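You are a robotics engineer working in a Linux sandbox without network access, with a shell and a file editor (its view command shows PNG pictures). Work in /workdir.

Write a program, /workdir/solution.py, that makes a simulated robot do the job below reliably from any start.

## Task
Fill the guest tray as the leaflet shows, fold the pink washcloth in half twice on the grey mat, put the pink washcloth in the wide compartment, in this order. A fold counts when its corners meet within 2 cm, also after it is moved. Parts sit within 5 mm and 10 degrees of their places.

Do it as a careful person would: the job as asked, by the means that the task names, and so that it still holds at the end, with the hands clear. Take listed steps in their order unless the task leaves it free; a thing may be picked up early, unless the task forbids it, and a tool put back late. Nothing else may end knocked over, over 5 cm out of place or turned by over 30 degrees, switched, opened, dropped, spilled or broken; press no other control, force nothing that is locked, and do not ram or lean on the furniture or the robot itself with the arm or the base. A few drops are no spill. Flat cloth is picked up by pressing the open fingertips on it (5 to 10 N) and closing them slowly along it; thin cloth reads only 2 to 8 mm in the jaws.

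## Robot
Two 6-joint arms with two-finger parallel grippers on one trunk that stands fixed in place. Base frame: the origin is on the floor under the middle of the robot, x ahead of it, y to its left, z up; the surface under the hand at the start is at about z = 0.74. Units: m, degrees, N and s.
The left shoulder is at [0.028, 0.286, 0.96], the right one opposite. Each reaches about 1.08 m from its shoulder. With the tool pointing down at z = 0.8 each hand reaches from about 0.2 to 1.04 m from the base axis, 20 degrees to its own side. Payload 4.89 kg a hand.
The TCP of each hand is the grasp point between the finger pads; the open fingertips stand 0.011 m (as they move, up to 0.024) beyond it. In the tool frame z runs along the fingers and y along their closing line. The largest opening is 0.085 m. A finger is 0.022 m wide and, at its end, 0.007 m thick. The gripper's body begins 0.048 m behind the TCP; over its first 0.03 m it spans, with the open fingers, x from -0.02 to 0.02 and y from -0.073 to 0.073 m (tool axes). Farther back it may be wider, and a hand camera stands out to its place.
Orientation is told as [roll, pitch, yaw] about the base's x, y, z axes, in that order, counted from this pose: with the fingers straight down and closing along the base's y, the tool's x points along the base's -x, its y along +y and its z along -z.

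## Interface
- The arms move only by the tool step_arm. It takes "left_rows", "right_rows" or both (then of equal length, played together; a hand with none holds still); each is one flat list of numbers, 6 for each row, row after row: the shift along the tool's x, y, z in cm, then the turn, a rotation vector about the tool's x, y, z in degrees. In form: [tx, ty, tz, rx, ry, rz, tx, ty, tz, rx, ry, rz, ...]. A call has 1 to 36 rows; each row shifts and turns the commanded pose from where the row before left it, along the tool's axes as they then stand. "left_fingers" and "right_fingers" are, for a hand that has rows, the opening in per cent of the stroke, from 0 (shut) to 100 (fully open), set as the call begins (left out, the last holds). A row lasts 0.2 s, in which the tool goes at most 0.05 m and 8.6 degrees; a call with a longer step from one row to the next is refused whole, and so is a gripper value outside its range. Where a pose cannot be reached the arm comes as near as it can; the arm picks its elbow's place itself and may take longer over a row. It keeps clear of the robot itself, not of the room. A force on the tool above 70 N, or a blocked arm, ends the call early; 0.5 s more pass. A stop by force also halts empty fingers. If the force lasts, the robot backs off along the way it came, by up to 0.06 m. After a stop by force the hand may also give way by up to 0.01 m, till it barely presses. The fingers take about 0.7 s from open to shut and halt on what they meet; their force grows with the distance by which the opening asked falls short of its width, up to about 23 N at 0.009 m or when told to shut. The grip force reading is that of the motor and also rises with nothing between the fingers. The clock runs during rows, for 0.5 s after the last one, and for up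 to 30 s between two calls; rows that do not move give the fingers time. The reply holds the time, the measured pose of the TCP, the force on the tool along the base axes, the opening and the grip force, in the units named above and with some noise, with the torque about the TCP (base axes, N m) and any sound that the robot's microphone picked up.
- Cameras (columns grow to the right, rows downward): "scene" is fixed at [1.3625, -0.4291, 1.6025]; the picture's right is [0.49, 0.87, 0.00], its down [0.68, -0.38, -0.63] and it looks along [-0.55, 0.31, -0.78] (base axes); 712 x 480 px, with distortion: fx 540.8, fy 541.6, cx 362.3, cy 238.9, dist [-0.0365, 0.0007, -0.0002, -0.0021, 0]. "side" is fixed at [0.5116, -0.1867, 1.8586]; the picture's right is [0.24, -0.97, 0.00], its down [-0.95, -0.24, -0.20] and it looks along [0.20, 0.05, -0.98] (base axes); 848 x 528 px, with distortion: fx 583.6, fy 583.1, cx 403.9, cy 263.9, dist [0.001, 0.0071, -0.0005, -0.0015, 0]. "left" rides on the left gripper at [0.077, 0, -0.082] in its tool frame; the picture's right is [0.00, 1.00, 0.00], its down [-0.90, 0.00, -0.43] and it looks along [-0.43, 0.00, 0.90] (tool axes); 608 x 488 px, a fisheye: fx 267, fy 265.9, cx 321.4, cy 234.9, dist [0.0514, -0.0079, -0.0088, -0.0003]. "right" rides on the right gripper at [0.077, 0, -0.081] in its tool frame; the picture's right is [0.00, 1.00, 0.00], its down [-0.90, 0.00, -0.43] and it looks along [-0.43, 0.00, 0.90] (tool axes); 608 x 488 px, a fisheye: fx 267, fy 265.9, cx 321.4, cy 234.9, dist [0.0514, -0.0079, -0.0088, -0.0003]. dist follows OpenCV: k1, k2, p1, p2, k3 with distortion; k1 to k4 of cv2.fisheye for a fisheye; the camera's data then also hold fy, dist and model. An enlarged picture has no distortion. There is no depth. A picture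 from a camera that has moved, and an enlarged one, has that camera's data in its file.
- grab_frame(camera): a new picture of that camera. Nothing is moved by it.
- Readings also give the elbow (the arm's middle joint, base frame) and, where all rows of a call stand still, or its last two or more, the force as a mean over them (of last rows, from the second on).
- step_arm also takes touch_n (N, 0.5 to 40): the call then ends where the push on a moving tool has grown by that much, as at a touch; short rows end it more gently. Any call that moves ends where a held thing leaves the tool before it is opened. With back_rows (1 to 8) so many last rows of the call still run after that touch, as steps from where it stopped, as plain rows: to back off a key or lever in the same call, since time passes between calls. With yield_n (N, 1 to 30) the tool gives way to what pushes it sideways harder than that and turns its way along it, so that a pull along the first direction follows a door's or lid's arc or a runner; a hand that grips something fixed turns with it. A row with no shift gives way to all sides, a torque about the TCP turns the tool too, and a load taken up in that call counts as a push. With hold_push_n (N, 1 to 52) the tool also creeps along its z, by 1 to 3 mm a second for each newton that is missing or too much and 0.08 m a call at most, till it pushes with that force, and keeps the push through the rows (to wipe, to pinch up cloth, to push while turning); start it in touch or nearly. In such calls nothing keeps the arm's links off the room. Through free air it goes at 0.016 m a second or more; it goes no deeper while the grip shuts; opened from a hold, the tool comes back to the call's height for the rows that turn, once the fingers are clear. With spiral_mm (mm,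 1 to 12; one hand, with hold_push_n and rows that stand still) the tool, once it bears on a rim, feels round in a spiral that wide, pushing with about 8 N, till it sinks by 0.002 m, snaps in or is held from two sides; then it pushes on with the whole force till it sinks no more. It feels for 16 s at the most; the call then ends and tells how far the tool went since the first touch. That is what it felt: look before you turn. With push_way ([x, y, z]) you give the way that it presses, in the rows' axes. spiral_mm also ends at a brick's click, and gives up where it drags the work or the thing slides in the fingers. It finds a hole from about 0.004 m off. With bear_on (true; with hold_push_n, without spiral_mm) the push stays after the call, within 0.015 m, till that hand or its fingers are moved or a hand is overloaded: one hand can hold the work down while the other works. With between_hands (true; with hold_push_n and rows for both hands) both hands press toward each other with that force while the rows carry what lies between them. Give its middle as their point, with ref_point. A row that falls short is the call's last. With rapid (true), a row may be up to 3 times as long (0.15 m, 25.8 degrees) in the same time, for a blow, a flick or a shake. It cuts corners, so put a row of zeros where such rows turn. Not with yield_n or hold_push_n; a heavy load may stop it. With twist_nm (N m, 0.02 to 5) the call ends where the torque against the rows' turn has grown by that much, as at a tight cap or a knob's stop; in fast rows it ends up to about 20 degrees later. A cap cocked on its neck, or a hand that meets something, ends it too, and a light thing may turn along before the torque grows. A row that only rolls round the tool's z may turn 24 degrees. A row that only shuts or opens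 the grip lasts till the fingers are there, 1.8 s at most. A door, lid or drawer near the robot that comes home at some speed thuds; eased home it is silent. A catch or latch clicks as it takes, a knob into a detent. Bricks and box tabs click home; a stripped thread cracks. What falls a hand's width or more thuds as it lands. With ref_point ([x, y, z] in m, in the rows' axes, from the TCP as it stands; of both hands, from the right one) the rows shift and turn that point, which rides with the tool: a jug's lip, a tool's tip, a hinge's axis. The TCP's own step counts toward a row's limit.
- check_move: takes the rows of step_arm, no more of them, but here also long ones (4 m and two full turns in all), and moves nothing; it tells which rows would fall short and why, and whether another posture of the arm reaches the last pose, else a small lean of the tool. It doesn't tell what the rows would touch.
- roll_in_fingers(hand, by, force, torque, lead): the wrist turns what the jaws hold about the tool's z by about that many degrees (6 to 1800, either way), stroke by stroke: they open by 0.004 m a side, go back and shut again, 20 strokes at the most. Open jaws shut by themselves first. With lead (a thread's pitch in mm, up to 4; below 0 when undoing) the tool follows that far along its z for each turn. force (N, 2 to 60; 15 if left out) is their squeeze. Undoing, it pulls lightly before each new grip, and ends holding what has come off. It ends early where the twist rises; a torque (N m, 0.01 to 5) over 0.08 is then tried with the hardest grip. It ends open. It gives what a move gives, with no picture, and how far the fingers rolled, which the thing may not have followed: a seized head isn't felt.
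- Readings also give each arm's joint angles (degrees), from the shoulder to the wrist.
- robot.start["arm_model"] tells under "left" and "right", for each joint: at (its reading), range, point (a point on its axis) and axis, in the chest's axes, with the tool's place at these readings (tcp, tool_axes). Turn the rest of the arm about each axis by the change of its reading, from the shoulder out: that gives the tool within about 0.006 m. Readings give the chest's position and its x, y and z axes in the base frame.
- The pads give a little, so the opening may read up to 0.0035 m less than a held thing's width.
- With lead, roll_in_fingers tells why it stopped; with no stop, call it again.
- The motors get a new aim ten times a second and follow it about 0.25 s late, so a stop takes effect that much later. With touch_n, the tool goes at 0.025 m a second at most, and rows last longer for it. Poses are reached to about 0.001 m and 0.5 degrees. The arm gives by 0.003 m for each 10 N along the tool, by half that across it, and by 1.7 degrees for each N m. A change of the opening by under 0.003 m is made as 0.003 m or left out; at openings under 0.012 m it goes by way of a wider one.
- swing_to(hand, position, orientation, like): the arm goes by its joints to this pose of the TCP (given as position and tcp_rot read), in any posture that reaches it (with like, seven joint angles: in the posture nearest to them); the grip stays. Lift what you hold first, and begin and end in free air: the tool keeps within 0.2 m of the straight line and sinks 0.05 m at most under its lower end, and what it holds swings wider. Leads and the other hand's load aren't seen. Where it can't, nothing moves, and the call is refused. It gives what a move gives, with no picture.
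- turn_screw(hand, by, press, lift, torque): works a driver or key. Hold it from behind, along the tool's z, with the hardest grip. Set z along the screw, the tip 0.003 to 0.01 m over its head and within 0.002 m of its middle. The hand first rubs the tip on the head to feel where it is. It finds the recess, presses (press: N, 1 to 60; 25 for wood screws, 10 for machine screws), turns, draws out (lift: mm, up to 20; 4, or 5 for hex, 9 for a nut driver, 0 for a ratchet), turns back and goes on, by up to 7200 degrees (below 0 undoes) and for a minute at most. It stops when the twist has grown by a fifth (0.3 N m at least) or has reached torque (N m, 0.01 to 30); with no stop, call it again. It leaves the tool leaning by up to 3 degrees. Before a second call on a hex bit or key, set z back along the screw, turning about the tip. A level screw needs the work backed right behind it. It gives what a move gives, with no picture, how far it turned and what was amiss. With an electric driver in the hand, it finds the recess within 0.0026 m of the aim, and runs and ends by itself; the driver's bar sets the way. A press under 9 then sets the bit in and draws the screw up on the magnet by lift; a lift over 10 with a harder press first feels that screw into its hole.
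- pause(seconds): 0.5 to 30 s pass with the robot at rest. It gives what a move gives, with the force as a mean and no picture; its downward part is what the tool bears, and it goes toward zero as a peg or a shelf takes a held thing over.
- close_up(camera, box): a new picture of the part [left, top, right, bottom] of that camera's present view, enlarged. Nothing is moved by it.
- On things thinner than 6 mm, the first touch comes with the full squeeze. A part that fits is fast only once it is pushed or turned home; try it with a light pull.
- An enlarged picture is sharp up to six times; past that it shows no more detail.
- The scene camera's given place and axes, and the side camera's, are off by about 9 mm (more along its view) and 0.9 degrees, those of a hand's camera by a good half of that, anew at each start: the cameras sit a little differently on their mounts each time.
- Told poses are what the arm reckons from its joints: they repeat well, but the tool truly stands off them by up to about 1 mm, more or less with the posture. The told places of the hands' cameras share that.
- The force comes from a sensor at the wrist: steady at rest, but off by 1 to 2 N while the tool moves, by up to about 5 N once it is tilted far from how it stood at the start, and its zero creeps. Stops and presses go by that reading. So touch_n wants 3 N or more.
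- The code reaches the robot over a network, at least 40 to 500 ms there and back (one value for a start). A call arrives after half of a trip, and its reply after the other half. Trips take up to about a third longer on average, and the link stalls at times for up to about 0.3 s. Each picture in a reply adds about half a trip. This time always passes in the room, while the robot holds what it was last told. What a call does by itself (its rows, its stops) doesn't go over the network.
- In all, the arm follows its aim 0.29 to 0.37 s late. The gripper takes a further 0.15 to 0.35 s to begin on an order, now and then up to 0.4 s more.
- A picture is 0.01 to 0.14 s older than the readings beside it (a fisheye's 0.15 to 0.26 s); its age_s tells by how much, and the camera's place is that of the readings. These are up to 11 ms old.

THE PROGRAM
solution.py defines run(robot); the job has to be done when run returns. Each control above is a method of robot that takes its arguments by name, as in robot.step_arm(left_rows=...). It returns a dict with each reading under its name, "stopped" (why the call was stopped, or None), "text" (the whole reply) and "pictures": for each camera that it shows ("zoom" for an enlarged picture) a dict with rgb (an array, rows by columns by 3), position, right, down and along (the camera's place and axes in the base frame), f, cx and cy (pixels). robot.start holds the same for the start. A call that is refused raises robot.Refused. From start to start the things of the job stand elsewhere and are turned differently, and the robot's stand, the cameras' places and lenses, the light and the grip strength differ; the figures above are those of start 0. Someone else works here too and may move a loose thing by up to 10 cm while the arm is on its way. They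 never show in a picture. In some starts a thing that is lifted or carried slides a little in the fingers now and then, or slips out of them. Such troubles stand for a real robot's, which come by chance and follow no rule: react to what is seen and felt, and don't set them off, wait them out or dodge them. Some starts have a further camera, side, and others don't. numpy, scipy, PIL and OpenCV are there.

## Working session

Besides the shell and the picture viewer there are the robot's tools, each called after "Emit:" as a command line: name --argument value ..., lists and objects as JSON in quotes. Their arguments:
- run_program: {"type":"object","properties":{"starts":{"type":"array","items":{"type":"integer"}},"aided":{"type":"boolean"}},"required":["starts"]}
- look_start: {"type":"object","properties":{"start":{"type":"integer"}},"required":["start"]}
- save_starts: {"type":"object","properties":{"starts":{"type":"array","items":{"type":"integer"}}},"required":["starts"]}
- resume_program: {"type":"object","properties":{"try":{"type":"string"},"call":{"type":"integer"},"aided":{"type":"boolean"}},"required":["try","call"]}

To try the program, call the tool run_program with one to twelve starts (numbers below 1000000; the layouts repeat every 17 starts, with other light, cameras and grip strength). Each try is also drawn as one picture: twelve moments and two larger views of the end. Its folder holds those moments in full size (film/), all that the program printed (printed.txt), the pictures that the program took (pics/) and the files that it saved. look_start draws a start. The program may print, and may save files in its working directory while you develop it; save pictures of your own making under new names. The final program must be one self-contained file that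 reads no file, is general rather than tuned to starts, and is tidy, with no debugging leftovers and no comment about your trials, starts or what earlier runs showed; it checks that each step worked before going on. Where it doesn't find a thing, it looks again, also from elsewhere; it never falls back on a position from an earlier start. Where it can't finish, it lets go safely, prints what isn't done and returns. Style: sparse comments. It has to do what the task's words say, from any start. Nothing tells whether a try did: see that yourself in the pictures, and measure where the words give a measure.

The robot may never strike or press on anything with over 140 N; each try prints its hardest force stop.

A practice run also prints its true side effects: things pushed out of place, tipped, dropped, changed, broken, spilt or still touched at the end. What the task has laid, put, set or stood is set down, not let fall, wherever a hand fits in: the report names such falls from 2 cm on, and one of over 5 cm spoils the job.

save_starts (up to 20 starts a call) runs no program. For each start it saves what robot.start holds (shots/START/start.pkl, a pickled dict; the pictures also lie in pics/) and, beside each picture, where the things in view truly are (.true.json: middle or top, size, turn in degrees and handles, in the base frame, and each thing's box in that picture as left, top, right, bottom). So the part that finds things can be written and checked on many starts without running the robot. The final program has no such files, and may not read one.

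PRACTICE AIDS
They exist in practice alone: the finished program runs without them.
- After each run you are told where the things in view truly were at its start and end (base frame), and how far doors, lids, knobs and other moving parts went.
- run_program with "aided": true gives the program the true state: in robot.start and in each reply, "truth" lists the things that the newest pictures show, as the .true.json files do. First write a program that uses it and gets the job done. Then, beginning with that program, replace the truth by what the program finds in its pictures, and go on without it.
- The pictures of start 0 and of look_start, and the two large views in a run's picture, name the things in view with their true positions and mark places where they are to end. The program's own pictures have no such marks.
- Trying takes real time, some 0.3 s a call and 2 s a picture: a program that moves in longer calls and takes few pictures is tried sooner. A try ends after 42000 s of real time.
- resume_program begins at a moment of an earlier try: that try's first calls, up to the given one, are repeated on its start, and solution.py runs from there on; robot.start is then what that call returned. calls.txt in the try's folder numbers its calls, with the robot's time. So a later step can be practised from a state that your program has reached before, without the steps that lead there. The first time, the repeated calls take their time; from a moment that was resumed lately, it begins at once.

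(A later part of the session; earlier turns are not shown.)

```bash
cd /workdir && for s in 74 49 69; do echo == $s; tail -22 runs/029_start$s/notes.txt | cut -c1-260; done
```

```text
== 74
[193] t440 glance (-197 135 120) (-196 -120 121) (-14 -127 6) (-10 132 6) top 134 est (-63 -68) (-63 -129) (-12 -129) (-8 -68)
[194] t444 down (-52 121 22) (-50 -134 26) (-14 -127 6) (-15 132 7) top 37 l(-49 101 20) w3.8 F[0, -1, 1] r(-48 -116 21) w3.8 F[0, 2, 0]
[197] t450 open (-16 124 16) (-10 -134 19) (-14 -127 6) (-15 132 6) top 20 l(-23 100 25) w60.5 F[-1, 0, 0] r(-22 -116 26) w60.5 F[0, 2, 0]
[198] t453 away (-14 123 16) (-10 -134 19) (-14 -128 6) (-15 132 6) top 20 l(-23 101 115) w60.5 F[0, -1, 1] r(-21 -116 115) w60.5 F[0, 2, -1]
STATE fold1 call 198
[200] t459 glance (-14 123 16) (-10 -134 19) (-14 -128 6) (-15 132 6) top 20 est (-138 126) (-136 -139) (-7 -139) (-9 128)
   sides [129, 267, 129, 265]
[203] t468 press (-13 123 16) (-10 -134 19) (-14 -128 6) (-15 132 6) top 20 l(-69 104 7) w48.6 F[-4, 2, 9]
[208] t477 shut (-21 113 19) (-10 -133 20) (-14 -127 6) (-41 121 6) top 30 l(-69 84 8) w8.0 F[-1, 1, 7]
[209] t478 dragged (-19 124 27) (-11 -121 20) (-13 -118 6) (-38 133 16) top 40 l(-70 98 18) w8.0 F[-1, -1, 0]
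[211] t482 glance (-16 34 130) (-10 -121 20) (-13 -119 6) (-40 51 127) top 143 est (-90 -80) (-90 -121) (-10 -123) (-14 -80)
[212] t485 down (-22 -54 40) (-10 -121 19) (-13 -119 6) (-43 -38 34) top 52 SPREAD 88 l(-76 -74 29) w8.0 F[0, 0, 1]
[215] t490 open (-21 -135 19) (-9 -121 18) (-13 -119 6) (-24 -126 24) top 38 SPREAD 18 l(-76 -102 36) w65.9 F[-1, 0, -1]
[216] t492 away (-21 -135 19) (-9 -121 18) (-13 -119 6) (-24 -126 24) top 38 SPREAD 18 l(-76 -102 126) w65.9 F[-1, -1, 0]
[219] t501 pushed (-25 -123 26) (-12 -121 17) (-15 -118 6) (-28 -120 32) top 40 SPREAD 16 l(-76 -130 3) w65.3 F[0, -8, 9]
   [220] stopped: stopped in row 8 (left hand): the held thing left the tool; the commanded pose is now the measured one
[223] t511 glance (-22 -133 18) (-12 -122 17) (-14 -118 6) (-24 -123 24) top 39 SPREAD 16 est (-134 0) (-147 -125) (-9 -137) (6 1)
   sides [140, 139, 139, 126]
[225] t514 glance (-22 -133 18) (-12 -122 17) (-14 -118 6) (-24 -123 24) top 39 SPREAD 16 est (-134 2) (-145 -122) (-10 -133) (4 3)
   sides [138, 137, 136, 125]
[227] t518 glance (-22 -133 18) (-12 -122 17) (-14 -118 6) (-24 -123 24) top 39 SPREAD 16 est (-135 -1) (-146 -124) (-11 -136) (3 1)
   sides [138, 137, 136, 124]
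== 49
[318] t672 open (-14 128 17) (-12 -128 24) (-4 -124 6) (-12 134 6) top 25 l(-22 107 26) w60.1 F[-1, 0, 0] r(-14 -113 25) w60.1 F[0, 1, 1]
[319] t674 away (-12 128 17) (-9 -128 19) (-4 -124 6) (-12 134 6) top 20 l(-23 107 115) w60.1 F[0, 0, -1] r(-14 -112 115) w60.1 F[1, 2, -1]
STATE fold1 call 319
[321] t680 glance (-12 128 17) (-9 -128 19) (-4 -124 6) (-12 134 6) top 20 est (-138 132) (-132 -136) (-4 -130) (-10 133)
   sides [128, 263, 128, 268]
[324] t688 press (-12 128 17) (-9 -128 19) (-4 -124 6) (-12 134 6) top 20 l(-70 109 7) w48.4 F[-3, 0, 6]
[329] t694 shut (-21 117 24) (-9 -128 19) (-4 -124 6) (-36 123 6) top 29 l(-70 89 8) w8.1 F[-4, 2, 7]
[330] t696 dragged (-19 120 32) (-8 -125 19) (-3 -122 6) (-36 127 15) top 38 l(-70 93 17) w8.1 F[-1, -1, -1]
[332] t700 glance (-14 31 134) (-8 -126 19) (-3 -122 6) (-28 42 121) top 141 est (-90 -84) (-90 -127) (-7 -126) (-10 -84)
[333] t702 down (-15 -59 40) (-8 -125 18) (-3 -122 6) (-27 -50 29) top 61 SPREAD 77 l(-69 -81 29) w7.7 F[-2, 0, 0]
[336] t708 open (-8 -142 20) (-6 -125 13) (-3 -122 6) (-12 -129 27) top 39 SPREAD 20 l(-69 -109 37) w66.7 F[-1, 0, 0]
[337] t710 away (-8 -142 20) (-6 -125 13) (-3 -122 6) (-12 -129 27) top 39 SPREAD 20 l(-69 -109 126) w66.7 F[-1, 0, 0]
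[340] t718 pushed (-10 -128 29) (-6 -121 13) (-3 -121 6) (-12 -121 34) top 40 SPREAD 9 l(-71 -131 7) w66.7 F[-1, 0, 0]
[341] t721 pat (-8 -137 21) (-6 -122 13) (-3 -121 6) (-12 -124 27) top 40 SPREAD 16 l(-72 -143 100) w66.7 F[-1, 0, -1]
STATE fold2 call 341
[343] t726 tray tray 0.894 err  0.0 -0.4 -0.5 yaw 0.5 lean 0.0/0 z 0.74
[345] t730 glance (-8 -137 21) (-6 -122 13) (-3 -121 6) (-12 -124 27) top 40 SPREAD 16 est (-137 -4) (-138 -124) (-4 -135) (14 1)
   sides [151, 137, 134, 120]
[347] t733 glance (-8 -137 21) (-6 -122 13) (-3 -121 6) (-12 -124 27) top 40 SPREAD 16 est (-137 -3) (-137 -125) (-6 -133) (9 1)
   sides [146, 135, 131, 122]
[349] t737 glance (-8 -137 21) (-6 -122 13) (-3 -121 6) (-12 -124 27) top 40 SPREAD 16 est (-137 -5) (-138 -124) (-7 -133) (9 0)
   sides [146, 134, 131, 119]
== 69
[197] t456 open (-11 127 17) (-12 -129 20) (-9 -126 6) (-13 133 6) top 20 l(-27 107 25) w60.5 F[-1, 0, 0] r(-17 -112 25) w60.5 F[1, -1, 1]
[198] t459 away (-11 127 17) (-11 -129 20) (-9 -126 6) (-13 133 6) top 20 l(-27 107 115) w60.5 F[0, 0, 0] r(-17 -113 116) w60.5 F[0, -1, 1]
STATE fold1 call 198
[200] t465 glance (-11 127 17) (-11 -129 20) (-9 -126 6) (-13 133 6) top 20 est (-139 129) (-136 -135) (-7 -131) (-10 131)
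   sides [129, 262, 129, 264]
[203] t474 press (-11 127 16) (-11 -129 20) (-9 -126 6) (-13 133 6) top 20 l(-69 107 6) w48.8 F[0, 2, 7]
[208] t482 shut (-16 105 35) (-12 -129 20) (-9 -126 6) (-34 118 24) top 35 l(-69 87 6) w8.7 F[2, 2, 6]
[209] t484 dragged (-17 106 44) (-11 -126 20) (-9 -124 6) (-33 119 34) top 44 l(-71 91 18) w8.7 F[0, -1, -1]
[211] t487 glance (-14 23 144) (-11 -126 19) (-9 -124 6) (-28 38 139) top 144 est (-90 -83) (-90 -125) (-10 -125) (-13 -83)
[212] t490 down (-11 -67 53) (-10 -126 19) (-9 -124 6) (-24 -54 44) top 58 SPREAD 73 l(-67 -80 29) w8.5 F[0, 0, 0]
[215] t496 open (-8 -134 20) (-8 -126 13) (-9 -124 6) (-9 -122 25) top 41 SPREAD 12 l(-67 -108 36) w66.5 F[1, 0, 0]
[216] t498 away (-8 -134 20) (-8 -126 13) (-9 -124 6) (-9 -122 25) top 41 SPREAD 12 l(-67 -107 126) w66.5 F[1, 0, 0]
[219] t507 pushed (-9 -125 19) (-9 -120 12) (-10 -121 6) (-8 -114 25) top 41 SPREAD 11 l(-75 -130 6) w66.5 F[-1, -1, -1]
[220] t510 pat (-9 -127 20) (-9 -122 13) (-10 -123 6) (-8 -114 25) top 41 SPREAD 13 l(-76 -141 101) w66.5 F[0, 0, -1]
STATE fold2 call 220
[222] t516 tray tray 0.886 err -0.6  0.9 -0.5 yaw 0.6 lean 0.0/0 z 0.74
[224] t520 glance (-9 -127 20) (-9 -122 13) (-10 -123 6) (-8 -114 25) top 41 SPREAD 13 est (-136 -2) (-139 -123) (-3 -126) (5 6)
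   sides [141, 132, 136, 121]
[226] t524 glance (-9 -127 20) (-9 -122 13) (-10 -123 6) (-8 -114 25) top 41 SPREAD 13 est (-137 -1) (-139 -124) (-4 -125) (3 6)
   sides [139, 131, 135, 123]
[228] t528 glance (-9 -127 20) (-9 -122 13) (-10 -123 6) (-8 -114 25) top 41 SPREAD 13 est (-136 -2) (-138 -122) (-4 -126) (2 6)
   sides [138, 132, 134, 120]
```

```bash
cd /workdir && cat src/a_base.py src/b_things.py
```

```text
"""Fill the guest tray as its leaflet shows, fold the washcloth twice and lay it in the tray."""
from collections import namedtuple
from contextlib import suppress
from functools import lru_cache
from itertools import product

import cv2
import numpy as np
from scipy.spatial import ConvexHull
from scipy.spatial.transform import Rotation

UP = np.array([0.0, 0.0, 1.0])
TABLE_Z = 0.74


class Trouble(Exception):
    """A step that could not be done."""


class Mishap(Trouble):
    """A step went wrong, but may be tried again after a new look."""


# ---------------------------------------------------------------- geometry

def vec(*parts):
    return np.hstack(parts).astype(float)


def unit(v):
    return v / np.maximum(np.linalg.norm(v, axis=-1, keepdims=True), 1e-12)


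def turn(degrees):
    return Rotation.from_rotvec(np.radians(degrees)).as_matrix()


def turn_of(matrix):
    return np.degrees(Rotation.from_matrix(matrix).as_rotvec())


def wrap(degrees, period=360.0):
    return (degrees + period / 2) % period - period / 2


def frame(position=(0, 0, 0), axes=None, yaw=0.0):
    pose = np.eye(4)
    pose[:3, :3] = turn(UP * yaw) if axes is None else axes
    pose[:3, 3] = position
    return pose


def place_of(pose):
    return pose[:3, 3].copy()


def yaw_of(pose):
    return np.degrees(np.arctan2(pose[1, 0], pose[0, 0]))


def lean_of(pose):
    return np.degrees(np.arccos(np.clip(pose[2, 2], -1, 1)))


def lies(pose):
    return int(lean_of(pose) > 45)


def shifted(pose, by):
    return frame(pose[:3, 3] + by, pose[:3, :3])


def nudged(pose, step):
    """The pose after a shift (m) and a turn (degrees) in its own axes."""
    return pose @ frame(step[:3], turn(step[3:]))


def step_between(start, end):
    step = inverse(start) @ end
    return vec(place_of(step), turn_of(step[:3, :3]))


def spread(x=(0,), y=(0,), z=(0,), about_x=(0,), about_y=(0,)):
    """The steps for all combinations of some shifts and turns."""
    return np.array(list(product(x, y, z, about_x, about_y, [0])), float)


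def carry(pose, points):
    return np.asarray(points) @ pose[:3, :3].T + pose[:3, 3]


def inverse(pose):
    return frame(-pose[:3, :3].T @ pose[:3, 3], pose[:3, :3].T)


def ring(radius, z, x=0.0, y=0.0, count=40):
    a = np.arange(count) * 2 * np.pi / count
    return np.column_stack([x + radius * np.cos(a), y + radius * np.sin(a), np.full(count, z)])


def oblong(length, width, z, corner=0.0, x=0.0, y=0.0):
    a = np.radians(np.add.outer([0, 90, 180, 270], np.linspace(0, 90, 5) if corner else [45]))
    side = np.array([[1, 1], [-1, 1], [-1, -1], [1, -1]])[:, None]
    xy = side * [length / 2 - corner, width / 2 - corner] + corner * np.dstack([np.cos(a), np.sin(a)])
    xy = xy.reshape(-1, 2) + [x, y]
    return np.column_stack([xy, np.full(len(xy), z)])


def lathe(*profile):
    return np.vstack([ring(radius, z) for radius, z in profile])


def block(length, width, foot, top, corner=0.0, edge=0.0):
    layers = []
    for a in np.radians([0, 30, 60, 90]) if edge else [0.0]:
        inset, rise = edge * (1 - np.cos(a)), edge * (1 - np.sin(a))
        for z in (foot + rise, top - rise):
            layers.append(oblong(length - 2 * inset, width - 2 * inset, z, corner and max(corner - inset, 1e-4)))
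    return np.vstack(layers)


def box(xs, ys, zs):
    return np.array([[x, y, z] for x in xs for y in ys for z in zs], float)


def patch(length, width, z):
    return box(np.arange(-length / 2, length / 2 + 1e-4, 0.002), np.arange(-width / 2, width / 2 + 1e-4, 0.002), [z])


def resample(loop, spacing, image=None):
    """Points on a closed line, evenly spaced on it or on its image, with its direction there."""
    step, image = np.roll(loop, -1, axis=0) - loop, loop if image is None else image
    lengths = np.linalg.norm(np.roll(image, -1, axis=0) - image, axis=1)
    ends = np.cumsum(lengths)
    at = np.arange(spacing / 2, ends[-1], spacing)
    k = np.searchsorted(ends, at)
    return loop[k] + step[k] * (1 - (ends[k] - at) / lengths[k])[:, None], unit(step)[k]


class Solid:
    """The convex hull of some points, and the paints on it."""

    def __init__(self, points, *paints):
        hull = ConvexHull(points)
        self.points, self.paints = points[hull.vertices], paints
        self.planes = np.unique(hull.equations.round(6), axis=0)

    def hides(self, points, eye, grow):
        """Which of the points have the solid between them and the eye."""
        depth = points @ self.planes[:, :3].T + self.planes[:, 3] - grow
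        rate = (eye - points) @ self.planes[:, :3].T
        at = -depth / np.where(np.abs(rate) < 1e-12, 1e-12, rate)
        enter = np.where(rate < 0, at, 0).max(axis=1)
        leave = np.where(rate >= 0, at, 1).min(axis=1)
        return np.maximum(enter, 0) < np.minimum(leave, 1)


class Shape:
    """Convex parts, whose outlines show in a picture, and lines that show where they are not hidden."""

    def __init__(self, parts=(), lines=()):
        self.parts, self.lines = parts, list(lines)

    def hides(self, pose, points, eye, grow):
        back = inverse(pose)
        points, eye = carry(back, points), carry(back, eye)
        hidden = np.zeros(len(points), bool)
        for part in self.parts:
            hidden |= part.hides(points, eye, grow)
        return hidden

    def edges(self, pose, view, spacing):
        """Points, so many pixels apart, on the edges that the view can show; and their directions. In the shape's axes."""
        loops = list(self.lines)
        for part in self.parts:
            pixels = view.project(carry(pose, part.points)).astype(np.float32)
            loops.append(part.points[cv2.convexHull(pixels, returnPoints=False)[:, 0]])
        points, ways = (np.vstack(a) for a in zip(*(resample(loop, spacing, view.project(carry(pose, loop)))
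                                                    for loop in loops)))
        keep = ~self.hides(pose, carry(pose, points), view.eye, -0.0003)
        return points[keep], ways[keep]


# ---------------------------------------------------------------- the things

def outside(a, b):
    """Signed distance from a corner, given those from its two sides."""
    return np.hypot(np.maximum(a, 0), np.maximum(b, 0)) + np.minimum(np.maximum(a, b), 0)


class Looks:
    """What to search a plan for: level outlines, painted places, and the turns that look different."""

    def __init__(self, outlines, paints=(), yaws=(0,), least=0.2):
        self.outlines, self.paints, self.yaws, self.least = outlines, paints, yaws, least


def looks_from_above(shape, pose):
    outlines, paints = [], []
    for part in shape.parts:
        points = carry(pose, part.points)
        outline = points[ConvexHull(points[:, :2]).vertices] * [1, 1, 0] + UP * pose[2, 3]
        middle = (points.min(axis=0) + points.max(axis=0)) / 2
        outlines.append(outline)
        paints.append((part.paints[0], middle + patch(*0.5 * np.ptp(points[:, :2], axis=0), 0.4 * np.ptp(points[:, 2]))))
    return Looks(outlines, paints, range(0, 360, 12), 0.12)


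class Body:
    """A thing's shape and looks, and its bulk as prisms (length, width, corner, foot, top, x, y)."""

    def __init__(self, name, shape, looks, bulk):
        self.name, self.shape, self.looks = name, shape, looks
        self.bulk = [tuple(b) + (0, 0)[len(b) - 5:] for b in bulk]
        self.height = max(b[4] for b in bulk)
        self.skin = np.vstack([
            resample(oblong(length, width, z, corner, x, y), 0.008)[0]
            for length, width, corner, foot, top, x, y in self.bulk for z in np.linspace(foot, top, 3)])

    def gaps(self, pose, points):
        local = carry(inverse(pose), points)
        gaps = np.inf
        for length, width, corner, foot, top, x, y in self.bulk:
            a = np.abs(local[..., 0] - x) - length / 2 + corner
            b = np.abs(local[..., 1] - y) - width / 2 + corner
            side = outside(a, b) - corner
            gaps = np.minimum(gaps, outside(side, np.maximum(foot - local[..., 2], local[..., 2] - top)))
        return gaps


# The fingertips' height on a part, its width there, and the yaw of the closing line unless it is round.
Hold = namedtuple("Hold", "height width across", defaults=[None])


class Part(Body):
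    """A thing that goes into the tray.

    seat: its place in the tray's axes; entry: how far above that it first meets its hole.
    holds: best first. rests: the ways it may be found, each as its pose and its looks over a spot of the table.
    surround: what hides its foot there. perches: steps from the seat to where one side has caught on the rim.
    """

    def __init__(self, name, shape, looks, bulk, seat, entry, holds):
        super().__init__(name, shape, looks, bulk)
        self.seat, self.entry, self.holds = frame(seat), entry, [Hold(*hold) for hold in holds]
        self.round = self.holds[0].across is None
        self.middle = UP * self.height / 2
        self.surround = Shape([Solid(block(0.3, 0.3, -0.05, entry - 0.001))])
        self.perches = [vec(uphill * slide + UP * entry / 2, np.cross(uphill, UP) * min(np.degrees(entry / width), 15))
                        for axis, width in zip(np.eye(3), bulk[0][:2]) for uphill in (axis, -axis)
                        for slide in (0.003, 0.007)]
        self.rests = [(frame(), looks)]
        if self.height > bulk[0][0] and self.round:
            lying = frame((-self.height / 2, 0, bulk[0][0] / 2), turn([0, 90, 0]))
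            self.rests.append((lying, looks_from_above(shape, lying)))


def column(width, foot, top):
    return width, width, width / 2, foot, top


FLOOR, INSERT_TOP, RIM = 0.006, 0.020, 0.028
WELL = INSERT_TOP - FLOOR


# Lightness, redness and blueness against the table's wood, and how far each may differ.
PAINTS = {
    "white": ((0.3, -0.14, 0.22), (0.25, 0.06, 0.07)), "bristles": ((0.0, -0.1, 0.11), (0.4, 0.04, 0.05)),
    "orange": ((-0.2, 0.26, -0.32), (0.3, 0.08, 0.13)), "blue": ((-0.17, -0.38, 0.47), (0.3, 0.13, 0.12)),
    "green": ((-0.2, -0.35, -0.1), (0.3, 0.11, 0.12)), "yellow": ((-0.2, 0.03, -0.62), (0.35, 0.08, 0.2)),
    "teal": ((-0.8, -0.8, 0.22), (0.55, 0.3, 0.12)), "purple": ((0.1, 0.0, 0.5), (0.35, 0.07, 0.1)),
    "brown": ((-0.6, 0.16, 0.04), (0.35, 0.12, 0.12)), "pink": ((-0.2, 0.24, 0.12), (0.45, 0.1, 0.07)),
    "grey": ((-0.2, -0.21, 0.28), (0.35, 0.09, 0.09))}
HALF_TURN = range(0, 180, 10)


def bottle(name, paint, along):
    shape = Shape([Solid(lathe((0.014, 0), (0.015, 0.001), (0.015, 0.0237)), paint),
                   Solid(lathe((0.0152, 0.0237), (0.0152, 0.056), (0.014, 0.059), (0.0082, 0.0678)), paint, "white"),
                   Solid(lathe((0.00955, 0.0683), (0.00955, 0.081), (0.0085, 0.082)), "white")],
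                  [ring(0.0152, 0.0315), ring(0.0152, 0.0467)])
    looks = Looks([ring(0.0093, 0.08)], [("white", patch(0.008, 0.008, 0.08)), (paint, ring(0.012, 0.058))])
    return Part(name, shape, looks, [column(0.030, 0, 0.061), column(0.019, 0.061, 0.082)], (along, 0.070, FLOOR),
                WELL, [(0.036, 0.030), (0.044, 0.030), (0.068, 0.0186)])


BRUSH = Part("nail brush",
             Shape([Solid(block(0.080, 0.028, 0, 0.014, 0.003, 0.003), "brown"),
                    Solid(np.vstack([oblong(0.069, 0.021, 0.014), oblong(0.0705, 0.0216, 0.028, 0.001)]), "bristles")],
                   [ring(0.0026, 0.028, x, y, 12)[1::2] for x in (-0.033, 0.033) for y in (-0.009, -0.003, 0.003, 0.009)]),
             Looks([oblong(0.080, 0.028, 0.012)],
                   [("bristles", patch(0.068, 0.016, 0.026)), ("brown", resample(oblong(0.078, 0.026, 0.006), 0.002)[0])],
                   HALF_TURN),
             [(0.080, 0.028, 0.002, 0, 0.028)], (0.079, 0.018, FLOOR), WELL, [(0.016, 0.023, 90)])
DISH = Part("soap dish",
            Shape([Solid(np.vstack([block(0.053, 0.075, 0, 0.003, 0.005, 0.001),
                                    block(0.054, 0.076, 0.020, 0.022, 0.005, 0.0007)]), "white")],
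                  [oblong(0.0484, 0.0704, 0.022, 0.002)]),
            Looks([oblong(0.054, 0.076, 0.02, 0.005)], [("white", patch(0.048, 0.070, 0.02))], HALF_TURN, 0.48),
            [(0.054, 0.076, 0.005, 0, 0.022)], (0.138, -0.052, FLOOR), WELL, [(0.0155, 0.054, 0), (0.008, 0.076, 90)])
SOAP = Part("guest soap",
            Shape([Solid(block(0.042, 0.064, 0, 0.022, 0.0055, 0.0055), "purple")]),
            Looks([oblong(0.042, 0.064, 0.016, 0.005)], [("purple", patch(0.036, 0.058, 0.02))], HALF_TURN, 0.4),
            [(0.042, 0.064, 0.005, 0, 0.022)], (0.138, -0.052, FLOOR + 0.012), 0.010,
            [(0.011, 0.042, 0), (0.006, 0.064, 90)])
BALM = Part("lip balm",
            Shape([Solid(lathe((0.0083, 0), (0.0083, 0.0378)), "yellow"),
                   Solid(lathe((0.0085, 0.0378), (0.0085, 0.055), (0.0075, 0.056)), "white")]),
            Looks([ring(0.0085, 0.054)],
                  [("white", patch(0.008, 0.008, 0.054)), ("yellow", patch(0.008, 0.008, 0.002))]),
            [column(0.017, 0, 0.056)], (0.151, 0.018, FLOOR), WELL, [(0.032, 0.017), (0.042, 0.017)])
CUP = Part("rinsing cup",
           Shape([Solid(lathe((0.0237, 0), (0.0247, 0.001), (0.0274, 0.0744), (0.0268, 0.075)), "teal")],
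                 [ring(0.0243, 0.075)]),
           Looks([ring(0.0265, 0.074)], [("teal", ring(0.023, 0.074))], least=0.4),
           [column(0.055, 0, 0.075)], (0.063, -0.052, FLOOR), WELL, [(0.048, 0.054), (0.058, 0.054)])
LID = Part("cup lid",
           Shape([Solid(lathe((0.021, 0), (0.021, 0.0064)), "white"),
                  Solid(lathe((0.0276, 0.0064), (0.028, 0.0068), (0.028, 0.0106), (0.0276, 0.011)), "white"),
                  Solid(lathe((0.008, 0.011), (0.008, 0.026), (0.007, 0.027)), "white")]),
           Looks([ring(0.028, 0.01)], [("white", patch(0.036, 0.036, 0.01))], least=0.55),
           [column(0.056, 0, 0.011), column(0.016, 0.011, 0.027)], (0.063, -0.052, FLOOR + 0.069), 0.006,
           [(0.013, 0.016)])
SHAMPOO = bottle("shampoo bottle", "orange", 0.053)
CONDITIONER = bottle("conditioner bottle", "blue", 0.101)
LOTION = bottle("lotion bottle", "green", 0.149)
LEAFLET_ORDER = [BRUSH, DISH, SOAP, BALM, CUP, LID, LOTION, CONDITIONER, SHAMPOO]

HOLES = [ring(0.016, INSERT_TOP, *p.seat[:2, 3]) for p in (SHAMPOO, CONDITIONER, LOTION)] + [
    ring(0.0095, INSERT_TOP, *BALM.seat[:2, 3]), ring(0.026, INSERT_TOP, *CUP.seat[:2, 3]),
    oblong(0.082, 0.030, INSERT_TOP, 0, *BRUSH.seat[:2, 3]), oblong(0.056, 0.078, INSERT_TOP, 0, *DISH.seat[:2, 3])]
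INSERT_MIDDLE = vec(0.101, 0, INSERT_TOP)
COMPARTMENT_MIDDLE = vec(-0.076, 0, FLOOR)
TRAY = Body("guest tray", Shape(lines=HOLES),
            Looks(HOLES + [oblong(0.370, 0.214, INSERT_TOP)], yaws=range(0, 360, 3), least=0.4),
            [(0.370, 0.214, 0, 0, FLOOR), (0.152, 0.2, 0, 0, INSERT_TOP, 0.101, 0),
             (0.370, 0.008, 0, 0, RIM, 0, 0.103), (0.370, 0.008, 0, 0, RIM, 0, -0.103),
             (0.008, 0.214, 0, 0, RIM, 0.181, 0), (0.008, 0.214, 0, 0, RIM, -0.181, 0)])
MAT_SIDE, MAT_TOP = 0.308, 0.003
MAT = Body("grey mat", Shape([Solid(block(MAT_SIDE, MAT_SIDE, 0, MAT_TOP))]),
           Looks([oblong(MAT_SIDE, MAT_SIDE, MAT_TOP)],
                 [("grey", resample(oblong(MAT_SIDE - 0.014, MAT_SIDE - 0.014, MAT_TOP), 0.003)[0])], range(-44, 46, 2)),
           [(MAT_SIDE, MAT_SIDE, 0, 0, MAT_TOP)])


# ---------------------------------------------------------------- the robot's build

STROKE, LONGEST = 0.085, 0.810
DOWN = np.diag([-1.0, 1.0, -1.0])
SIDE = {"left": 1, "right": -1}


def other(hand):
    return "left" if hand == "right" else "right"


def shoulder(hand):
    return vec(0.06, 0.42 * SIDE[hand], 0.96)


def tool_axes(yaw=0.0, tilt=0.0):
    """Fingers down, turned by yaw, then tilted about their closing line away from the camera's side."""
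    return turn(UP * yaw) @ turn([0, -tilt, 0]) @ DOWN


def wrist_joints(hand, pose):
    """For a pose of the tool: the middle of the wrist, the end of the forearm and the elbow's axis."""
    wrist = place_of(pose) - 0.2421 * pose[:3, 2]
    x, y, _ = wrist - shoulder(hand)
    heading = np.arctan2(y, x) + SIDE[hand] * np.arcsin(min(0.134 / np.hypot(x, y), 1))
    across = vec(-np.sin(heading), np.cos(heading), 0)
    return wrist, wrist - 0.1 * unit(np.cross(pose[:3, 2], across)), across


def posture(hand, pose):
    """Distance from the shoulder to the end of the forearm and the last joint's angle, for a pose of the tool."""
    wrist, forearm, across = wrist_joints(hand, pose)
    link, reach = wrist - forearm, forearm - shoulder(hand)
    return (np.linalg.norm(reach - across * (across @ reach)),
            np.degrees(np.arctan2(link @ -pose[:3, 1], link @ -pose[:3, 0])))


def reachable(hand, pose, spare=0.0):
    span, roll = posture(hand, pose)
    return 0.3 < span < LONGEST - spare and abs(roll) < 168


def tip_length(opening):
    """How far the fingertips stand beyond the TCP."""
    return np.sqrt(0.0575 ** 2 - (opening / 2 - 0.0057) ** 2) - 0.033


def finger_boxes(opening):
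    inner, tip = opening / 2, tip_length(opening)
    one = [((-0.011, 0.011), (inner, inner + 0.0075), (tip - 0.038, tip)),
           ((-0.008, 0.008), (inner, inner + 0.014), (tip - 0.038, tip - 0.008)),
           ((-0.0195, 0.0195), (inner, inner + 0.016), (tip - 0.056, tip - 0.038)),
           ((-0.014, 0.014), (inner, inner + 0.032), (tip - 0.060, tip - 0.042)),
           ((-0.020, 0.020), (inner, max(inner + 0.032, 0.068)), (-0.095, tip - 0.060)),
           ((-0.020, 0.020), (0, 0.045), (-0.095, -0.046))]
    return one + [(xs, (-ys[1], -ys[0]), zs) for xs, ys, zs in one]


WRIST_BOXES = [((-0.054, 0.04), (-0.04, 0.04), (-0.16, -0.076)), ((0.04, 0.103), (-0.016, 0.016), (-0.115, -0.075))]


@lru_cache(None)
def hand_skin(opening):
    """Points on the gripper, its wrist and its camera, in the tool's axes."""
    return np.vstack([box(*(np.linspace(a, b, 2 + int((b - a) / 0.016)) for a, b in spans))
                      for spans in finger_boxes(opening) + WRIST_BOXES])
```

```bash
cd /workdir && cat src/e_rig.py src/f_table.py
```

```text
# ---------------------------------------------------------------- moving and looking

ROW_LIMITS = np.array([[0.049], [8.4]])
LENS = vec(0.077, 0, -0.082)
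LENS_AXES = np.array([[0, 1, 0], [-0.902, 0, -0.431], [-0.431, 0, 0.902]]).T


def lean_and_yaw(pose):
    axis = np.cross(-UP, pose[:3, 2])
    lean = unit(axis) * np.degrees(np.arctan2(np.linalg.norm(axis), -pose[2, 2]))
    return lean, yaw_of(turn(-lean) @ pose[:3, :3] @ DOWN)


def line(hand, start, end, step=0.045):
    """Poses from start to end, easing in and out, turning the way the last joint allows."""
    (lean0, yaw0), (lean1, yaw1) = lean_and_yaw(start), lean_and_yaw(end)
    roll = posture(hand, end)[1] - posture(hand, start)[1]
    swing = roll + wrap(yaw1 - yaw0 - roll)
    shift = place_of(end) - place_of(start)
    rows = max(np.linalg.norm(shift) / step, (abs(swing) + np.linalg.norm(lean1 - lean0)) / 7.5)
    count = int(np.ceil(rows)) + 2 if rows > 0.25 else 1
    pace = np.minimum(np.minimum(np.arange(1, count + 1), np.arange(count, 0, -1)), 3)
    poses = [frame(place_of(start) + s * shift, turn(lean0 + s * (lean1 - lean0)) @ tool_axes(yaw0 + s * swing))
             for s in np.cumsum(pace) / pace.sum()]
    return [within_reach(hand, pose, spare=0) for pose in poses[:-1]] + [end]


def viewpoint(target, distance, yaw=0.0, tilt=0.0):
    """The tool's pose from which its camera has the target in sight, clear of the fingers."""
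    axes = tool_axes(yaw, tilt)
    return frame(target - axes @ (LENS + distance * unit(vec(-0.3, 0, 1))), axes)


def within_reach(hand, pose, pivot=None, spare=0.004):
    """The pose, tilted away from the shoulder about the pivot as far as the arm needs."""
    pivot = place_of(pose) if pivot is None else pivot
    axis = unit(np.cross(pivot - shoulder(hand), UP))
    for tilt in np.arange(0, 45, 0.5):
        tilted = frame(pivot, turn(axis * tilt)) @ shifted(pose, -pivot)
        if posture(hand, tilted)[0] < LONGEST - spare:
            break
    return tilted


class Rig:
    def __init__(self, robot):
        self.robot, self.now = robot, robot.start
        self.cameras = {hand: Camera() for hand in SIDE}
        self.asked = dict.fromkeys(SIDE, STROKE)

    def pose(self, hand):
        angles = Rotation.from_euler("xyz", self.now[hand + "_tcp_rot"], degrees=True)
        return frame(self.now[hand + "_position"], angles.as_matrix() @ DOWN)

    def opening(self, hand):
        return self.now[hand + "_opening"]

    def holds_something(self, hand):
        return self.opening(hand) > self.asked[hand] + 0.003

    def play(self, paths, openings=None, **options):
        """Run the hands through their poses together; gives the reason if that was cut short."""
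        rows, last = {hand: [] for hand in paths}, {hand: self.pose(hand) for hand in paths}
        for k in range(max(map(len, paths.values()))):
            steps = {hand: step_between(last[hand], path[min(k, len(path) - 1)]) for hand, path in paths.items()}
            pieces = 1 + int(max(np.linalg.norm(step.reshape(2, 3) / ROW_LIMITS, axis=1).max() for step in steps.values()))
            for hand, step in steps.items():
                poses = [nudged(last[hand], step * piece / pieces) for piece in range(pieces + 1)]
                rows[hand] += [step_between(*pair) * [100, 100, 100, 1, 1, 1] for pair in zip(poses, poses[1:])]
                last[hand] = poses[-1]
        self.asked.update(openings or {})
        options.update({hand + "_fingers": float(np.clip(100 * opening / STROKE, 0, 100))
                        for hand, opening in (openings or {}).items()})
        for first in range(0, max(map(len, rows.values())), 36):
            call = {hand + "_rows": np.ravel(rows[hand][first:first + 36]).round(4).tolist() for hand in paths}
            try:
                self.now = self.robot.step_arm(**call, **options)
            except self.robot.Refused as refusal:
                raise Mishap(f"a move was refused: {refusal}") from None
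            if self.now["stopped"]:
                return self.now["stopped"]
        return None

    def go(self, routes, step=0.045, openings=None, rest=1):
        """Take each hand through its waypoints and come to rest."""
        paths = {}
        for hand, route in routes.items():
            path = [self.pose(hand)]
            for pose in route:
                if np.abs(pose - path[-1]).max() > 1e-4 or len(path) == 1:
                    path += line(hand, path[-1], pose, step)
            paths[hand] = path[1:] + path[-1:] * rest
        self.follow(paths, openings)

    def follow(self, paths, openings=None):
        stop = self.play(paths, openings)
        if stop:
            raise Mishap(stop)
        for hand, path in paths.items():
            if np.linalg.norm(place_of(path[-1]) - place_of(self.pose(hand))) > 0.015:
                raise Mishap(f"the {hand} hand did not get where it was sent")

    def feel(self, hand, goal, step=0.002, force=4.5):
        """Creep straight to the goal, stopping at a touch."""
        start = place_of(self.pose(hand))
        count = int(np.linalg.norm(place_of(goal) - start) / step) + 1
        path = [frame(place, goal[:3, :3]) for place in np.linspace(start, place_of(goal), count + 1)[1:]]
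        return self.play({hand: path + [goal]}, touch_n=force)

    def press(self, hand, slide=UP * 0, **options):
        """Bear down on what is under the hand, while sliding by so much."""
        pose = self.pose(hand)
        path = [shifted(pose, slide * share) for share in np.linspace(0, 1, 3 + int(np.linalg.norm(slide) / 0.0005))]
        self.play({hand: path}, hold_push_n=6, push_way=(-pose[2, :3]).round(4).tolist(), **options)

    def grip(self, openings):
        return self.play({hand: [self.pose(hand)] for hand in openings}, openings)

    def look(self, hand, around=None):
        """A picture from the hand's camera; enlarged to hold the given points, if there are any."""
        tool = self.pose(hand)
        cover = [(Shape([Solid(box(*spans)) for spans in finger_boxes(self.opening(hand))]), tool)]
        if around is None:
            return View(self.robot.grab_frame(camera=hand)["pictures"][hand], self.cameras[hand], cover)
        wide = View(self.robot.start["pictures"][hand], self.cameras[hand])
        pixels = wide.project(around, nudged(tool @ frame(LENS, LENS_AXES), self.cameras[hand].mount))
        middle, half = (pixels.max(axis=0) + pixels.min(axis=0)) / 2, np.maximum(np.ptp(pixels, axis=0) / 2 + 8, 50)
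        corners = np.clip([middle - half, middle + half], 0, [wide.width - 1, wide.height - 1])
        reply = self.robot.close_up(camera=hand, box=[int(c) for c in corners.ravel()])
        return View(reply["pictures"]["zoom"], self.cameras[hand], cover)


# ---------------------------------------------------------------- what is where

TABLE_AREA = vec(0.5, -0.68), vec(1.05, 0.62)
ON_TABLE = vec(0.01, 0.01, 0.0005, 0, 0, 3)
NEARBY, AROUND = vec(0.002, 0.002, 0.0005, 0, 0, 3), spread((0, 0.005, -0.005), (0, 0.005, -0.005))
MOUNT_SLACK = vec(0.004, 0.004, 0.008, 0.5, 0.5, 0.5)
FIND_ORDER = [CUP, SOAP, LOTION, CONDITIONER, SHAMPOO, BALM, LID, DISH, BRUSH]
SWEEPS = (0.78, 0), (0.72, 15), (0.66, 25)
STATIONS = ((65, -5), (0, 25), (-65, -5)), ((40, 10), (-40, 10), (-85, 0)), ((-20, 0), (20, 20), (85, 0))
PARKED = {hand: frame((0.48, 0.56 * side, 1.1), tool_axes()) for hand, side in SIDE.items()}


class Table:
    """The poses of the tray, the mat and the parts, kept up by looking."""

    def __init__(self, rig):
        self.rig, self.at, self.seated, self.trodden = rig, {}, [], []

    def things(self, *but):
        poses = {**self.at, **{part: self.at[TRAY] @ part.seat for part in self.seated}}
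        return [(body, pose) for body, pose in poses.items() if body not in but]

    def hiders(self, *but):
        return [(body.shape, pose) for body, pose in self.things(TRAY, MAT, *but)]

    def safe_height(self, *but):
        return max([TABLE_Z + 0.082] + [pose[2, 3] + body.height for body, pose in self.things(*but)]) + 0.02

    def clearance(self, points, *but):
        """How near the points come to the things, or to the leaflet that leans back behind the tray."""
        back = carry(self.at[TRAY], oblong(0.37, 0.214, 0))[:, 0].max() + 0.01
        least = (back + 0.36 * (points[:, 2] - TABLE_Z) - points[:, 0]).min()
        for body, pose in self.things(*but):
            if body is TRAY or np.linalg.norm(points[0, :2] - pose[:2, 3]) < 0.25:
                least = min(least, body.gaps(pose, points).min())
        return least

    def loose_near(self, place, distance):
        gaps = {body: np.linalg.norm(pose[:2, 3] - place[:2]) for body, pose in self.at.items() if isinstance(body, Part)}
        return sorted((part for part in gaps if gaps[part] < distance), key=gaps.get)

    def free_spots(self, part, near, lying=False):
        """Roomy places for the part, nearest first; they lie among the things, and so on the table."""
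        corners = [carry(pose, body.skin)[:, :2] for body, pose in self.things()] + self.trodden
        planes = ConvexHull(np.vstack(corners)).equations
        spots = box(np.arange(0.6, 0.86, 0.015), np.arange(-0.55, 0.4, 0.015), [TABLE_Z])
        spots = spots[(spots[:, :2] @ planes[:, :2].T + planes[:, 2]).max(axis=1) < -0.02]
        spots = spots[np.linalg.norm((spots - shoulder("right"))[:, :2], axis=1) < 0.86]
        room = np.min([body.gaps(pose, spots) for body, pose in self.things(part)], axis=0)
        room -= np.linalg.norm(carry(part.rests[lying][0], part.skin)[:, :2], axis=1).max()
        cost = 0.1 * np.linalg.norm((spots - near)[:, :2], axis=1) - np.minimum(room, 0.04)
        chosen = []
        for k in np.argsort(cost):
            if room[k] > 0.004 and all(np.linalg.norm(spots[k] - spot) > 0.025 for spot in chosen):
                chosen.append(spots[k])
        return chosen[:40]

    def aloft(self, hand, tool, below=0.035):
        """The pose raised till a point that far below it passes over everything."""
        return within_reach(hand, shifted(tool, UP * max(self.safe_height() + below - tool[2, 3], 0)))

    def travel(self, hand, tool, below=0.035, opening=None, rest=1):
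        """Take the hand over everything to above a pose, and the other one out of its way."""
        routes = {name: [self.aloft(name, self.rig.pose(name), below if name == hand else 0.035)] for name in SIDE}
        routes[hand].append(self.aloft(hand, tool, below))
        routes[other(hand)].append(PARKED[other(hand)])
        self.rig.go(routes, openings=opening and {hand: opening}, rest=rest)

    def carry_low(self, hand, tool, load):
        """Take the hand and its load to above a pose: first away from the table's edge, and no higher than need be."""
        start, bulk = self.rig.pose(hand), np.vstack([load, hand_skin(round(self.rig.opening(hand), 3))])
        lowest = TABLE_Z + 0.04 - (load @ start[2, :3]).min()
        highest = lowest + self.safe_height() - TABLE_Z - 0.036
        first, last = (shifted(pose, UP * (lowest - pose[2, 3])) for pose in (start, tool))
        inward = [shifted(first, (way, 0, 0)) for way in (0.04, 0.08, 0.12) if way < tool[0, 3] - start[0, 3]]
        via = [pose for pose in inward if reachable(hand, pose)][-1:]
        path = [first]
        for pose in via + [last]:
            path += line(hand, path[-1], pose, 0.03)
        rises = np.zeros(len(path))
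        for k, pose in enumerate(path):
            while lowest + rises[k] < highest and self.clearance(carry(pose, bulk) + UP * rises[k], MAT) < 0.022:
                rises[k] += 0.01
        rows = np.arange(len(path))
        rises = (rises - 0.025 * np.maximum(np.abs(rows[:, None] - rows) - 1, 0)).max(axis=1)
        path = [within_reach(hand, shifted(pose, UP * rise), spare=0) for pose, rise in zip(path, rises)]
        self.rig.follow({hand: line(hand, start, path[0]) + path[1:] + path[-1:] * 2})

    def withdraw(self):
        routes = {}
        for hand in SIDE:
            pose = self.rig.pose(hand)
            routes[hand] = line(hand, pose, self.aloft(hand, pose, 0.06), 0.03)
        self.rig.play(routes)

    def let_go(self):
        """Lower whatever a hand still holds till it rests on something, open the hand and rise."""
        rig = self.rig
        for hand in SIDE:
            if rig.holds_something(hand):
                pose = rig.pose(hand)
                rig.feel(hand, shifted(pose, UP * min(TABLE_Z + 0.04 - pose[2, 3], 0)), 0.005)
                rig.grip({hand: min(rig.opening(hand) + 0.02, STROKE)})
        self.withdraw()

    def sweep(self, x=0.78, tilt=0.0):
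        views = {hand: [] for hand in SIDE}
        for y in (0.0, 0.26):
            self.rig.go({hand: [frame((x, y - 0.13 + 0.25 * side, 1.05), tool_axes(0, tilt))]
                           for hand, side in SIDE.items()})
            for hand in SIDE:
                views[hand].append(self.rig.look(hand))
        return views

    def survey(self):
        for x, tilt in SWEEPS:
            views = self.sweep(x, tilt)
            self.learn_wood(views)
            found = {body: Plan(views[hand], TABLE_AREA[0], TABLE_AREA[1] + [0.15, 0], 0.003).find(body.looks)
                     for body, hand in ((TRAY, "right"), (MAT, "left"))}
            note_found(found)
            if all(score > body.looks.least for body, (_, score) in found.items()):
                break
        else:
            raise Trouble("the tray and the mat were not both found")
        self.at = {body: pose for body, (pose, _) in found.items()}
        self.learn_wood(views)
        self.calibrate("right", TRAY, oblong(0.17, 0.21, INSERT_TOP, 0, INSERT_MIDDLE[0]), 0.25)
        self.calibrate("left", MAT, oblong(MAT_SIDE + 0.02, MAT_SIDE + 0.02, MAT_TOP), 0.32)
        self.find_parts(views["left"] + views["right"], *TABLE_AREA, FIND_ORDER)

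    def learn_wood(self, views):
        """Most of what lies before the robot, apart from the things already known, is bare table."""
        bare = box(np.arange(0.66, 1.0, 0.01), np.arange(-0.5, 0.5, 0.01), [TABLE_Z])
        for body, pose in self.things():
            bare = bare[body.gaps(pose, bare) > 0.01]
        for hand in SIDE:
            self.rig.cameras[hand].wood = np.median(np.vstack([
                sample(view.tones, view.project(bare[view.shows(bare) & (unit(view.eye - bare)[:, 2] > 0.7)])[None])[0]
                for view in views[hand]]), axis=0)

    def calibrate(self, hand, body, window, distance):
        """Look at the body from three sides, to learn how the hand's camera sits on its mount."""
        window = carry(self.at[body], window)
        heading = np.degrees(np.arctan2(*(window.mean(axis=0) - shoulder(hand))[1::-1]))
        for stations in STATIONS:
            views = []
            for yaw, tilt in stations:
                pose = viewpoint(window.mean(axis=0), distance, heading + yaw, tilt)
                while posture(hand, pose)[0] > LONGEST - 0.02:
                    pose = shifted(pose, -0.01 * turn(UP * heading)[:, 0])
                self.rig.go({hand: [pose], other(hand): [PARKED[other(hand)]]}, rest=3)
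                views.append(self.rig.look(hand, window))
            if self.measure(body, views):
                return
        raise Trouble(f"the {body.name} could not be measured")

    def measure(self, body, views):
        """Fit the body's pose and the camera's mount together; gives whether the views agree on them."""
        camera = views[0].camera

        def find(depth):
            camera.mount[:] = vec(0, 0, depth, 0, 0, 0)
            return [self.around(view, self.at[body], 0.24).find(body.looks, yaw_of(self.at[body]) + np.arange(-2, 3))
                    for view in views]

        depth = max(np.arange(-0.024, 0.025, 0.008), key=lambda depth: sum(score for _, score in find(depth)))
        reaches = 0.008, 0.004, 0.004, 0.002, 0.002, 0.001
        fits = [(view, *fit(body.shape, pose, [view], vec(0.01, 0.01, 0.01, 1, 1, 3), reaches))
                for view, (pose, _) in zip(views, find(depth))]
        good = [(view, pose) for view, pose, share in fits if share > 0.5]
        if len(good) < 2:
            return False
        views, seen = zip(*good)
        pose, share = fit(body.shape, self.at[body], views, ON_TABLE, (0.001, 0.002, 0.001, 0.0006),
                          mount_slack=MOUNT_SLACK, seen=seen)
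        if share > 0.5:
            self.at[body] = pose
        return share > 0.5

    @staticmethod
    def around(view, pose, half):
        return Plan([view], pose[:2, 3] - half, pose[:2, 3] + half)

    def locate(self, part, plans, but=()):
        """The part, standing or lying on one of the plans, as the pictures bear it out best; None if they don't."""
        fits = []
        for plan, (rest, looks) in product(plans, part.rests):
            spot, score = plan.find(looks, taken=self.things(MAT, part, *but))
            if score > looks.least or np.linalg.norm((spot - self.at.get(part, frame()))[:3, 3]) < 0.005:
                skin = carry(spot @ rest, part.skin)
                sight = [view.shows(skin).mean() / view.pixel_size(place_of(spot)) for view in plan.views]
                views = [view for view, good in zip(plan.views, sight) if good >= 0.7 * max(sight)]
                fits.append(best_fit(part.shape, spot @ rest, views, NEARBY, AROUND, self.hiders(part, *but), spot))
                note("rest", part, fits[-1].pose, fits[-1].merit, score)
        return max((found for found in fits if found.merit > 0.4), key=lambda found: found.merit, default=None)

    def find_parts(self, views, low, high, parts):
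        """Search an area for the parts and note where they are; gives those that were seen."""
        plan, unseen = Plan(views, low, high), sorted(parts, key=FIND_ORDER.index)
        for part in unseen[:]:
            found = self.locate(part, [plan], unseen)
            if found:
                self.at[part] = found.pose
                unseen.remove(part)
        return [part for part in parts if part not in unseen]

    def search(self, part):
        """Look all over the table and the tray, from several sides if need be, till the part is seen."""
        for x, tilt in SWEEPS:
            views = sum(self.sweep(x, tilt).values(), [])
            if part in self.find_parts(views, *TABLE_AREA, [p for p in LEAFLET_ORDER if p not in self.seated]):
                return
            if self.look_at_seat("right", part, (40 - tilt, -40 - tilt)):
                return
            tray = carry(self.at[TRAY], TRAY.skin)[:, :2]
            found = self.locate(part, [Plan(views, tray.min(axis=0) - 0.05, tray.max(axis=0) + 0.05, ground=ground)
                                       for ground in (FLOOR, INSERT_TOP)], [TRAY])
            if found:
                self.at[part] = found.pose
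                return
        raise Trouble(f"the {part.name} was not found")

    def review(self, view, middle):
        """Look for the loose parts near a place again, as someone may have moved them."""
        parts = [part for part in self.loose_near(middle, 0.12) if self.stands(part)]
        return self.find_parts([view], middle[:2] - 0.17, middle[:2] + 0.17, parts)

    def stands(self, part):
        """Whether the part is upright on the bare table."""
        pose = self.at[part]
        return lean_of(pose) < 5 and min(body.gaps(self.at[body], carry(pose, part.skin)).min() for body in (TRAY, MAT)) > -0.002

    def look_from(self, hand, points, yaw):
        middle = points.mean(axis=0)
        self.travel(hand, within_reach(hand, viewpoint(middle, 0.25, yaw, 10), middle), opening=STROKE, rest=3)
        return self.rig.look(hand, points)

    def examine(self, part):
        """Measure a fallen part from two sides, as it may lie on something, or tilted."""
        middle = carry(self.at.pop(part), part.middle)
        hand = "left" if middle[1] > 0.1 else "right"
        views = [self.look_from(hand, middle + box(*[(-0.07, 0.07)] * 2, [0]), yaw) for yaw in (45, -45)]
        found = self.locate(part, [Plan(views, middle[:2] - 0.1, middle[:2] + 0.1, ground=ground)
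                                   for ground in (0, FLOOR, 0.013, INSERT_TOP)], [TRAY])
        if not found:
            raise Mishap(f"the {part.name} is not where it was")
        lying = lies(found.pose)
        pivot = frame(carry(found.pose, part.middle), yaw=yaw_of(found.pose @ inverse(part.rests[lying][0])))
        guesses = [pivot @ frame(yaw=yaw) @ inverse(pivot) @ found.pose for yaw in (0, 180)[:1 + lying]]
        steps = spread(z=(0, 0.005, -0.005), about_x=(0, 14, -14)[:3 - 2 * lying], about_y=(0, 12, -12, 24, -24))
        self.at[part] = max((best_fit(part.shape, guess, views, vec(0.002, 0.002, 0.002, 3 * (not lying), 3, 3), steps,
                                      self.hiders(), pivot) for guess in guesses), key=lambda found: found.merit).pose
        note("examined", part, self.at[part], found.merit, views[-1])

    def refind_tray(self, view, others=(), far=True):
        """The tray's pose as the view shows it, or None; if it has been moved, that is noted."""
        others, pose = self.hiders() + list(others), self.at[TRAY]
        seen, share = fit(TRAY.shape, pose, [view], ON_TABLE * [0.07, 0.07, 0.5, 0, 0, 0.05], (0.002, 0.001, 0.0006), others)
        note("tray", TRAY, seen, share, view)
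        if share > 0.55:
            return seen
        if far:
            pose, _ = self.around(view, pose, 0.33).find(TRAY.looks, yaw_of(pose) + np.arange(-39, 40, 3))
        moved, better = fit(TRAY.shape, pose, [view], ON_TABLE, (0.008, 0.005, 0.003, 0.002, 0.001, 0.0006), others)
        note("moved", TRAY, moved, better, view)
        if better > max(share + 0.1, 0.45):
            self.at[TRAY] = moved
            return moved
        return seen if share > 0.4 else None

    def look_at_tray(self):
        for yaw in (0, 40, -40):
            target = carry(self.at[TRAY], INSERT_MIDDLE)
            self.travel("right", within_reach("right", viewpoint(target, 0.3, yaw, 10), target), opening=STROKE, rest=2)
            if self.refind_tray(self.rig.look("right")) is not None:
                return
        raise Trouble("the tray was not found again")

    def at_seat(self, part, view):
        """The part's pose if the view shows it at its place, be it home or caught on the rim; else None."""
        seat = self.at[TRAY] @ part.seat
        merit, pose = best_fit(part.shape, seat, [view], vec(0.002, 0.002, 0.0005, 0.4, 0.4, 2),
                               np.vstack([spread(), part.perches]), self.hiders(part) + [(part.surround, seat)])
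        note("seated", part, pose, merit, view)
        return pose if merit > 0.6 else None

    def is_home(self, part, pose):
        return (pose is not None and lean_of(pose) < 5
                and np.linalg.norm(place_of(pose) - carry(self.at[TRAY], place_of(part.seat))) < 0.005)

    def look_at_seat(self, hand, part, yaws=(None, 40, -40)):
        """Look for the part at its place, from where the hand is or else from beside it; gives whether it is there."""
        points = carry(self.at[TRAY] @ part.seat, np.vstack([part.skin, ring(0.06, part.entry)]))
        for yaw in yaws:
            pose = self.at_seat(part, self.look_from(hand, points, yaw) if yaw else self.rig.look(hand, points))
            if self.is_home(part, pose):
                self.seated.append(part)
                self.at.pop(part, None)
                return True
            if pose is not None:
                self.at[part] = pose
        return part in self.at

    def inspect(self):
        """Look over the filled tray; a part that no look shows in its place counts as lost. The lid answers for the cup."""
        doubted = [part for part in self.seated if part is not CUP]
        for yaw in (0, 55, -55):
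            if doubted:
                view = self.look_from("right", carry(self.at[TRAY], INSERT_MIDDLE + box((-0.08, 0.08), (-0.1, 0.1), (0, 0.07))), yaw)
                self.refind_tray(view, far=False)
                doubted = [part for part in doubted if not self.is_home(part, self.at_seat(part, view))]
        self.seated = [part for part in self.seated if part not in doubted]
        return not doubted
```

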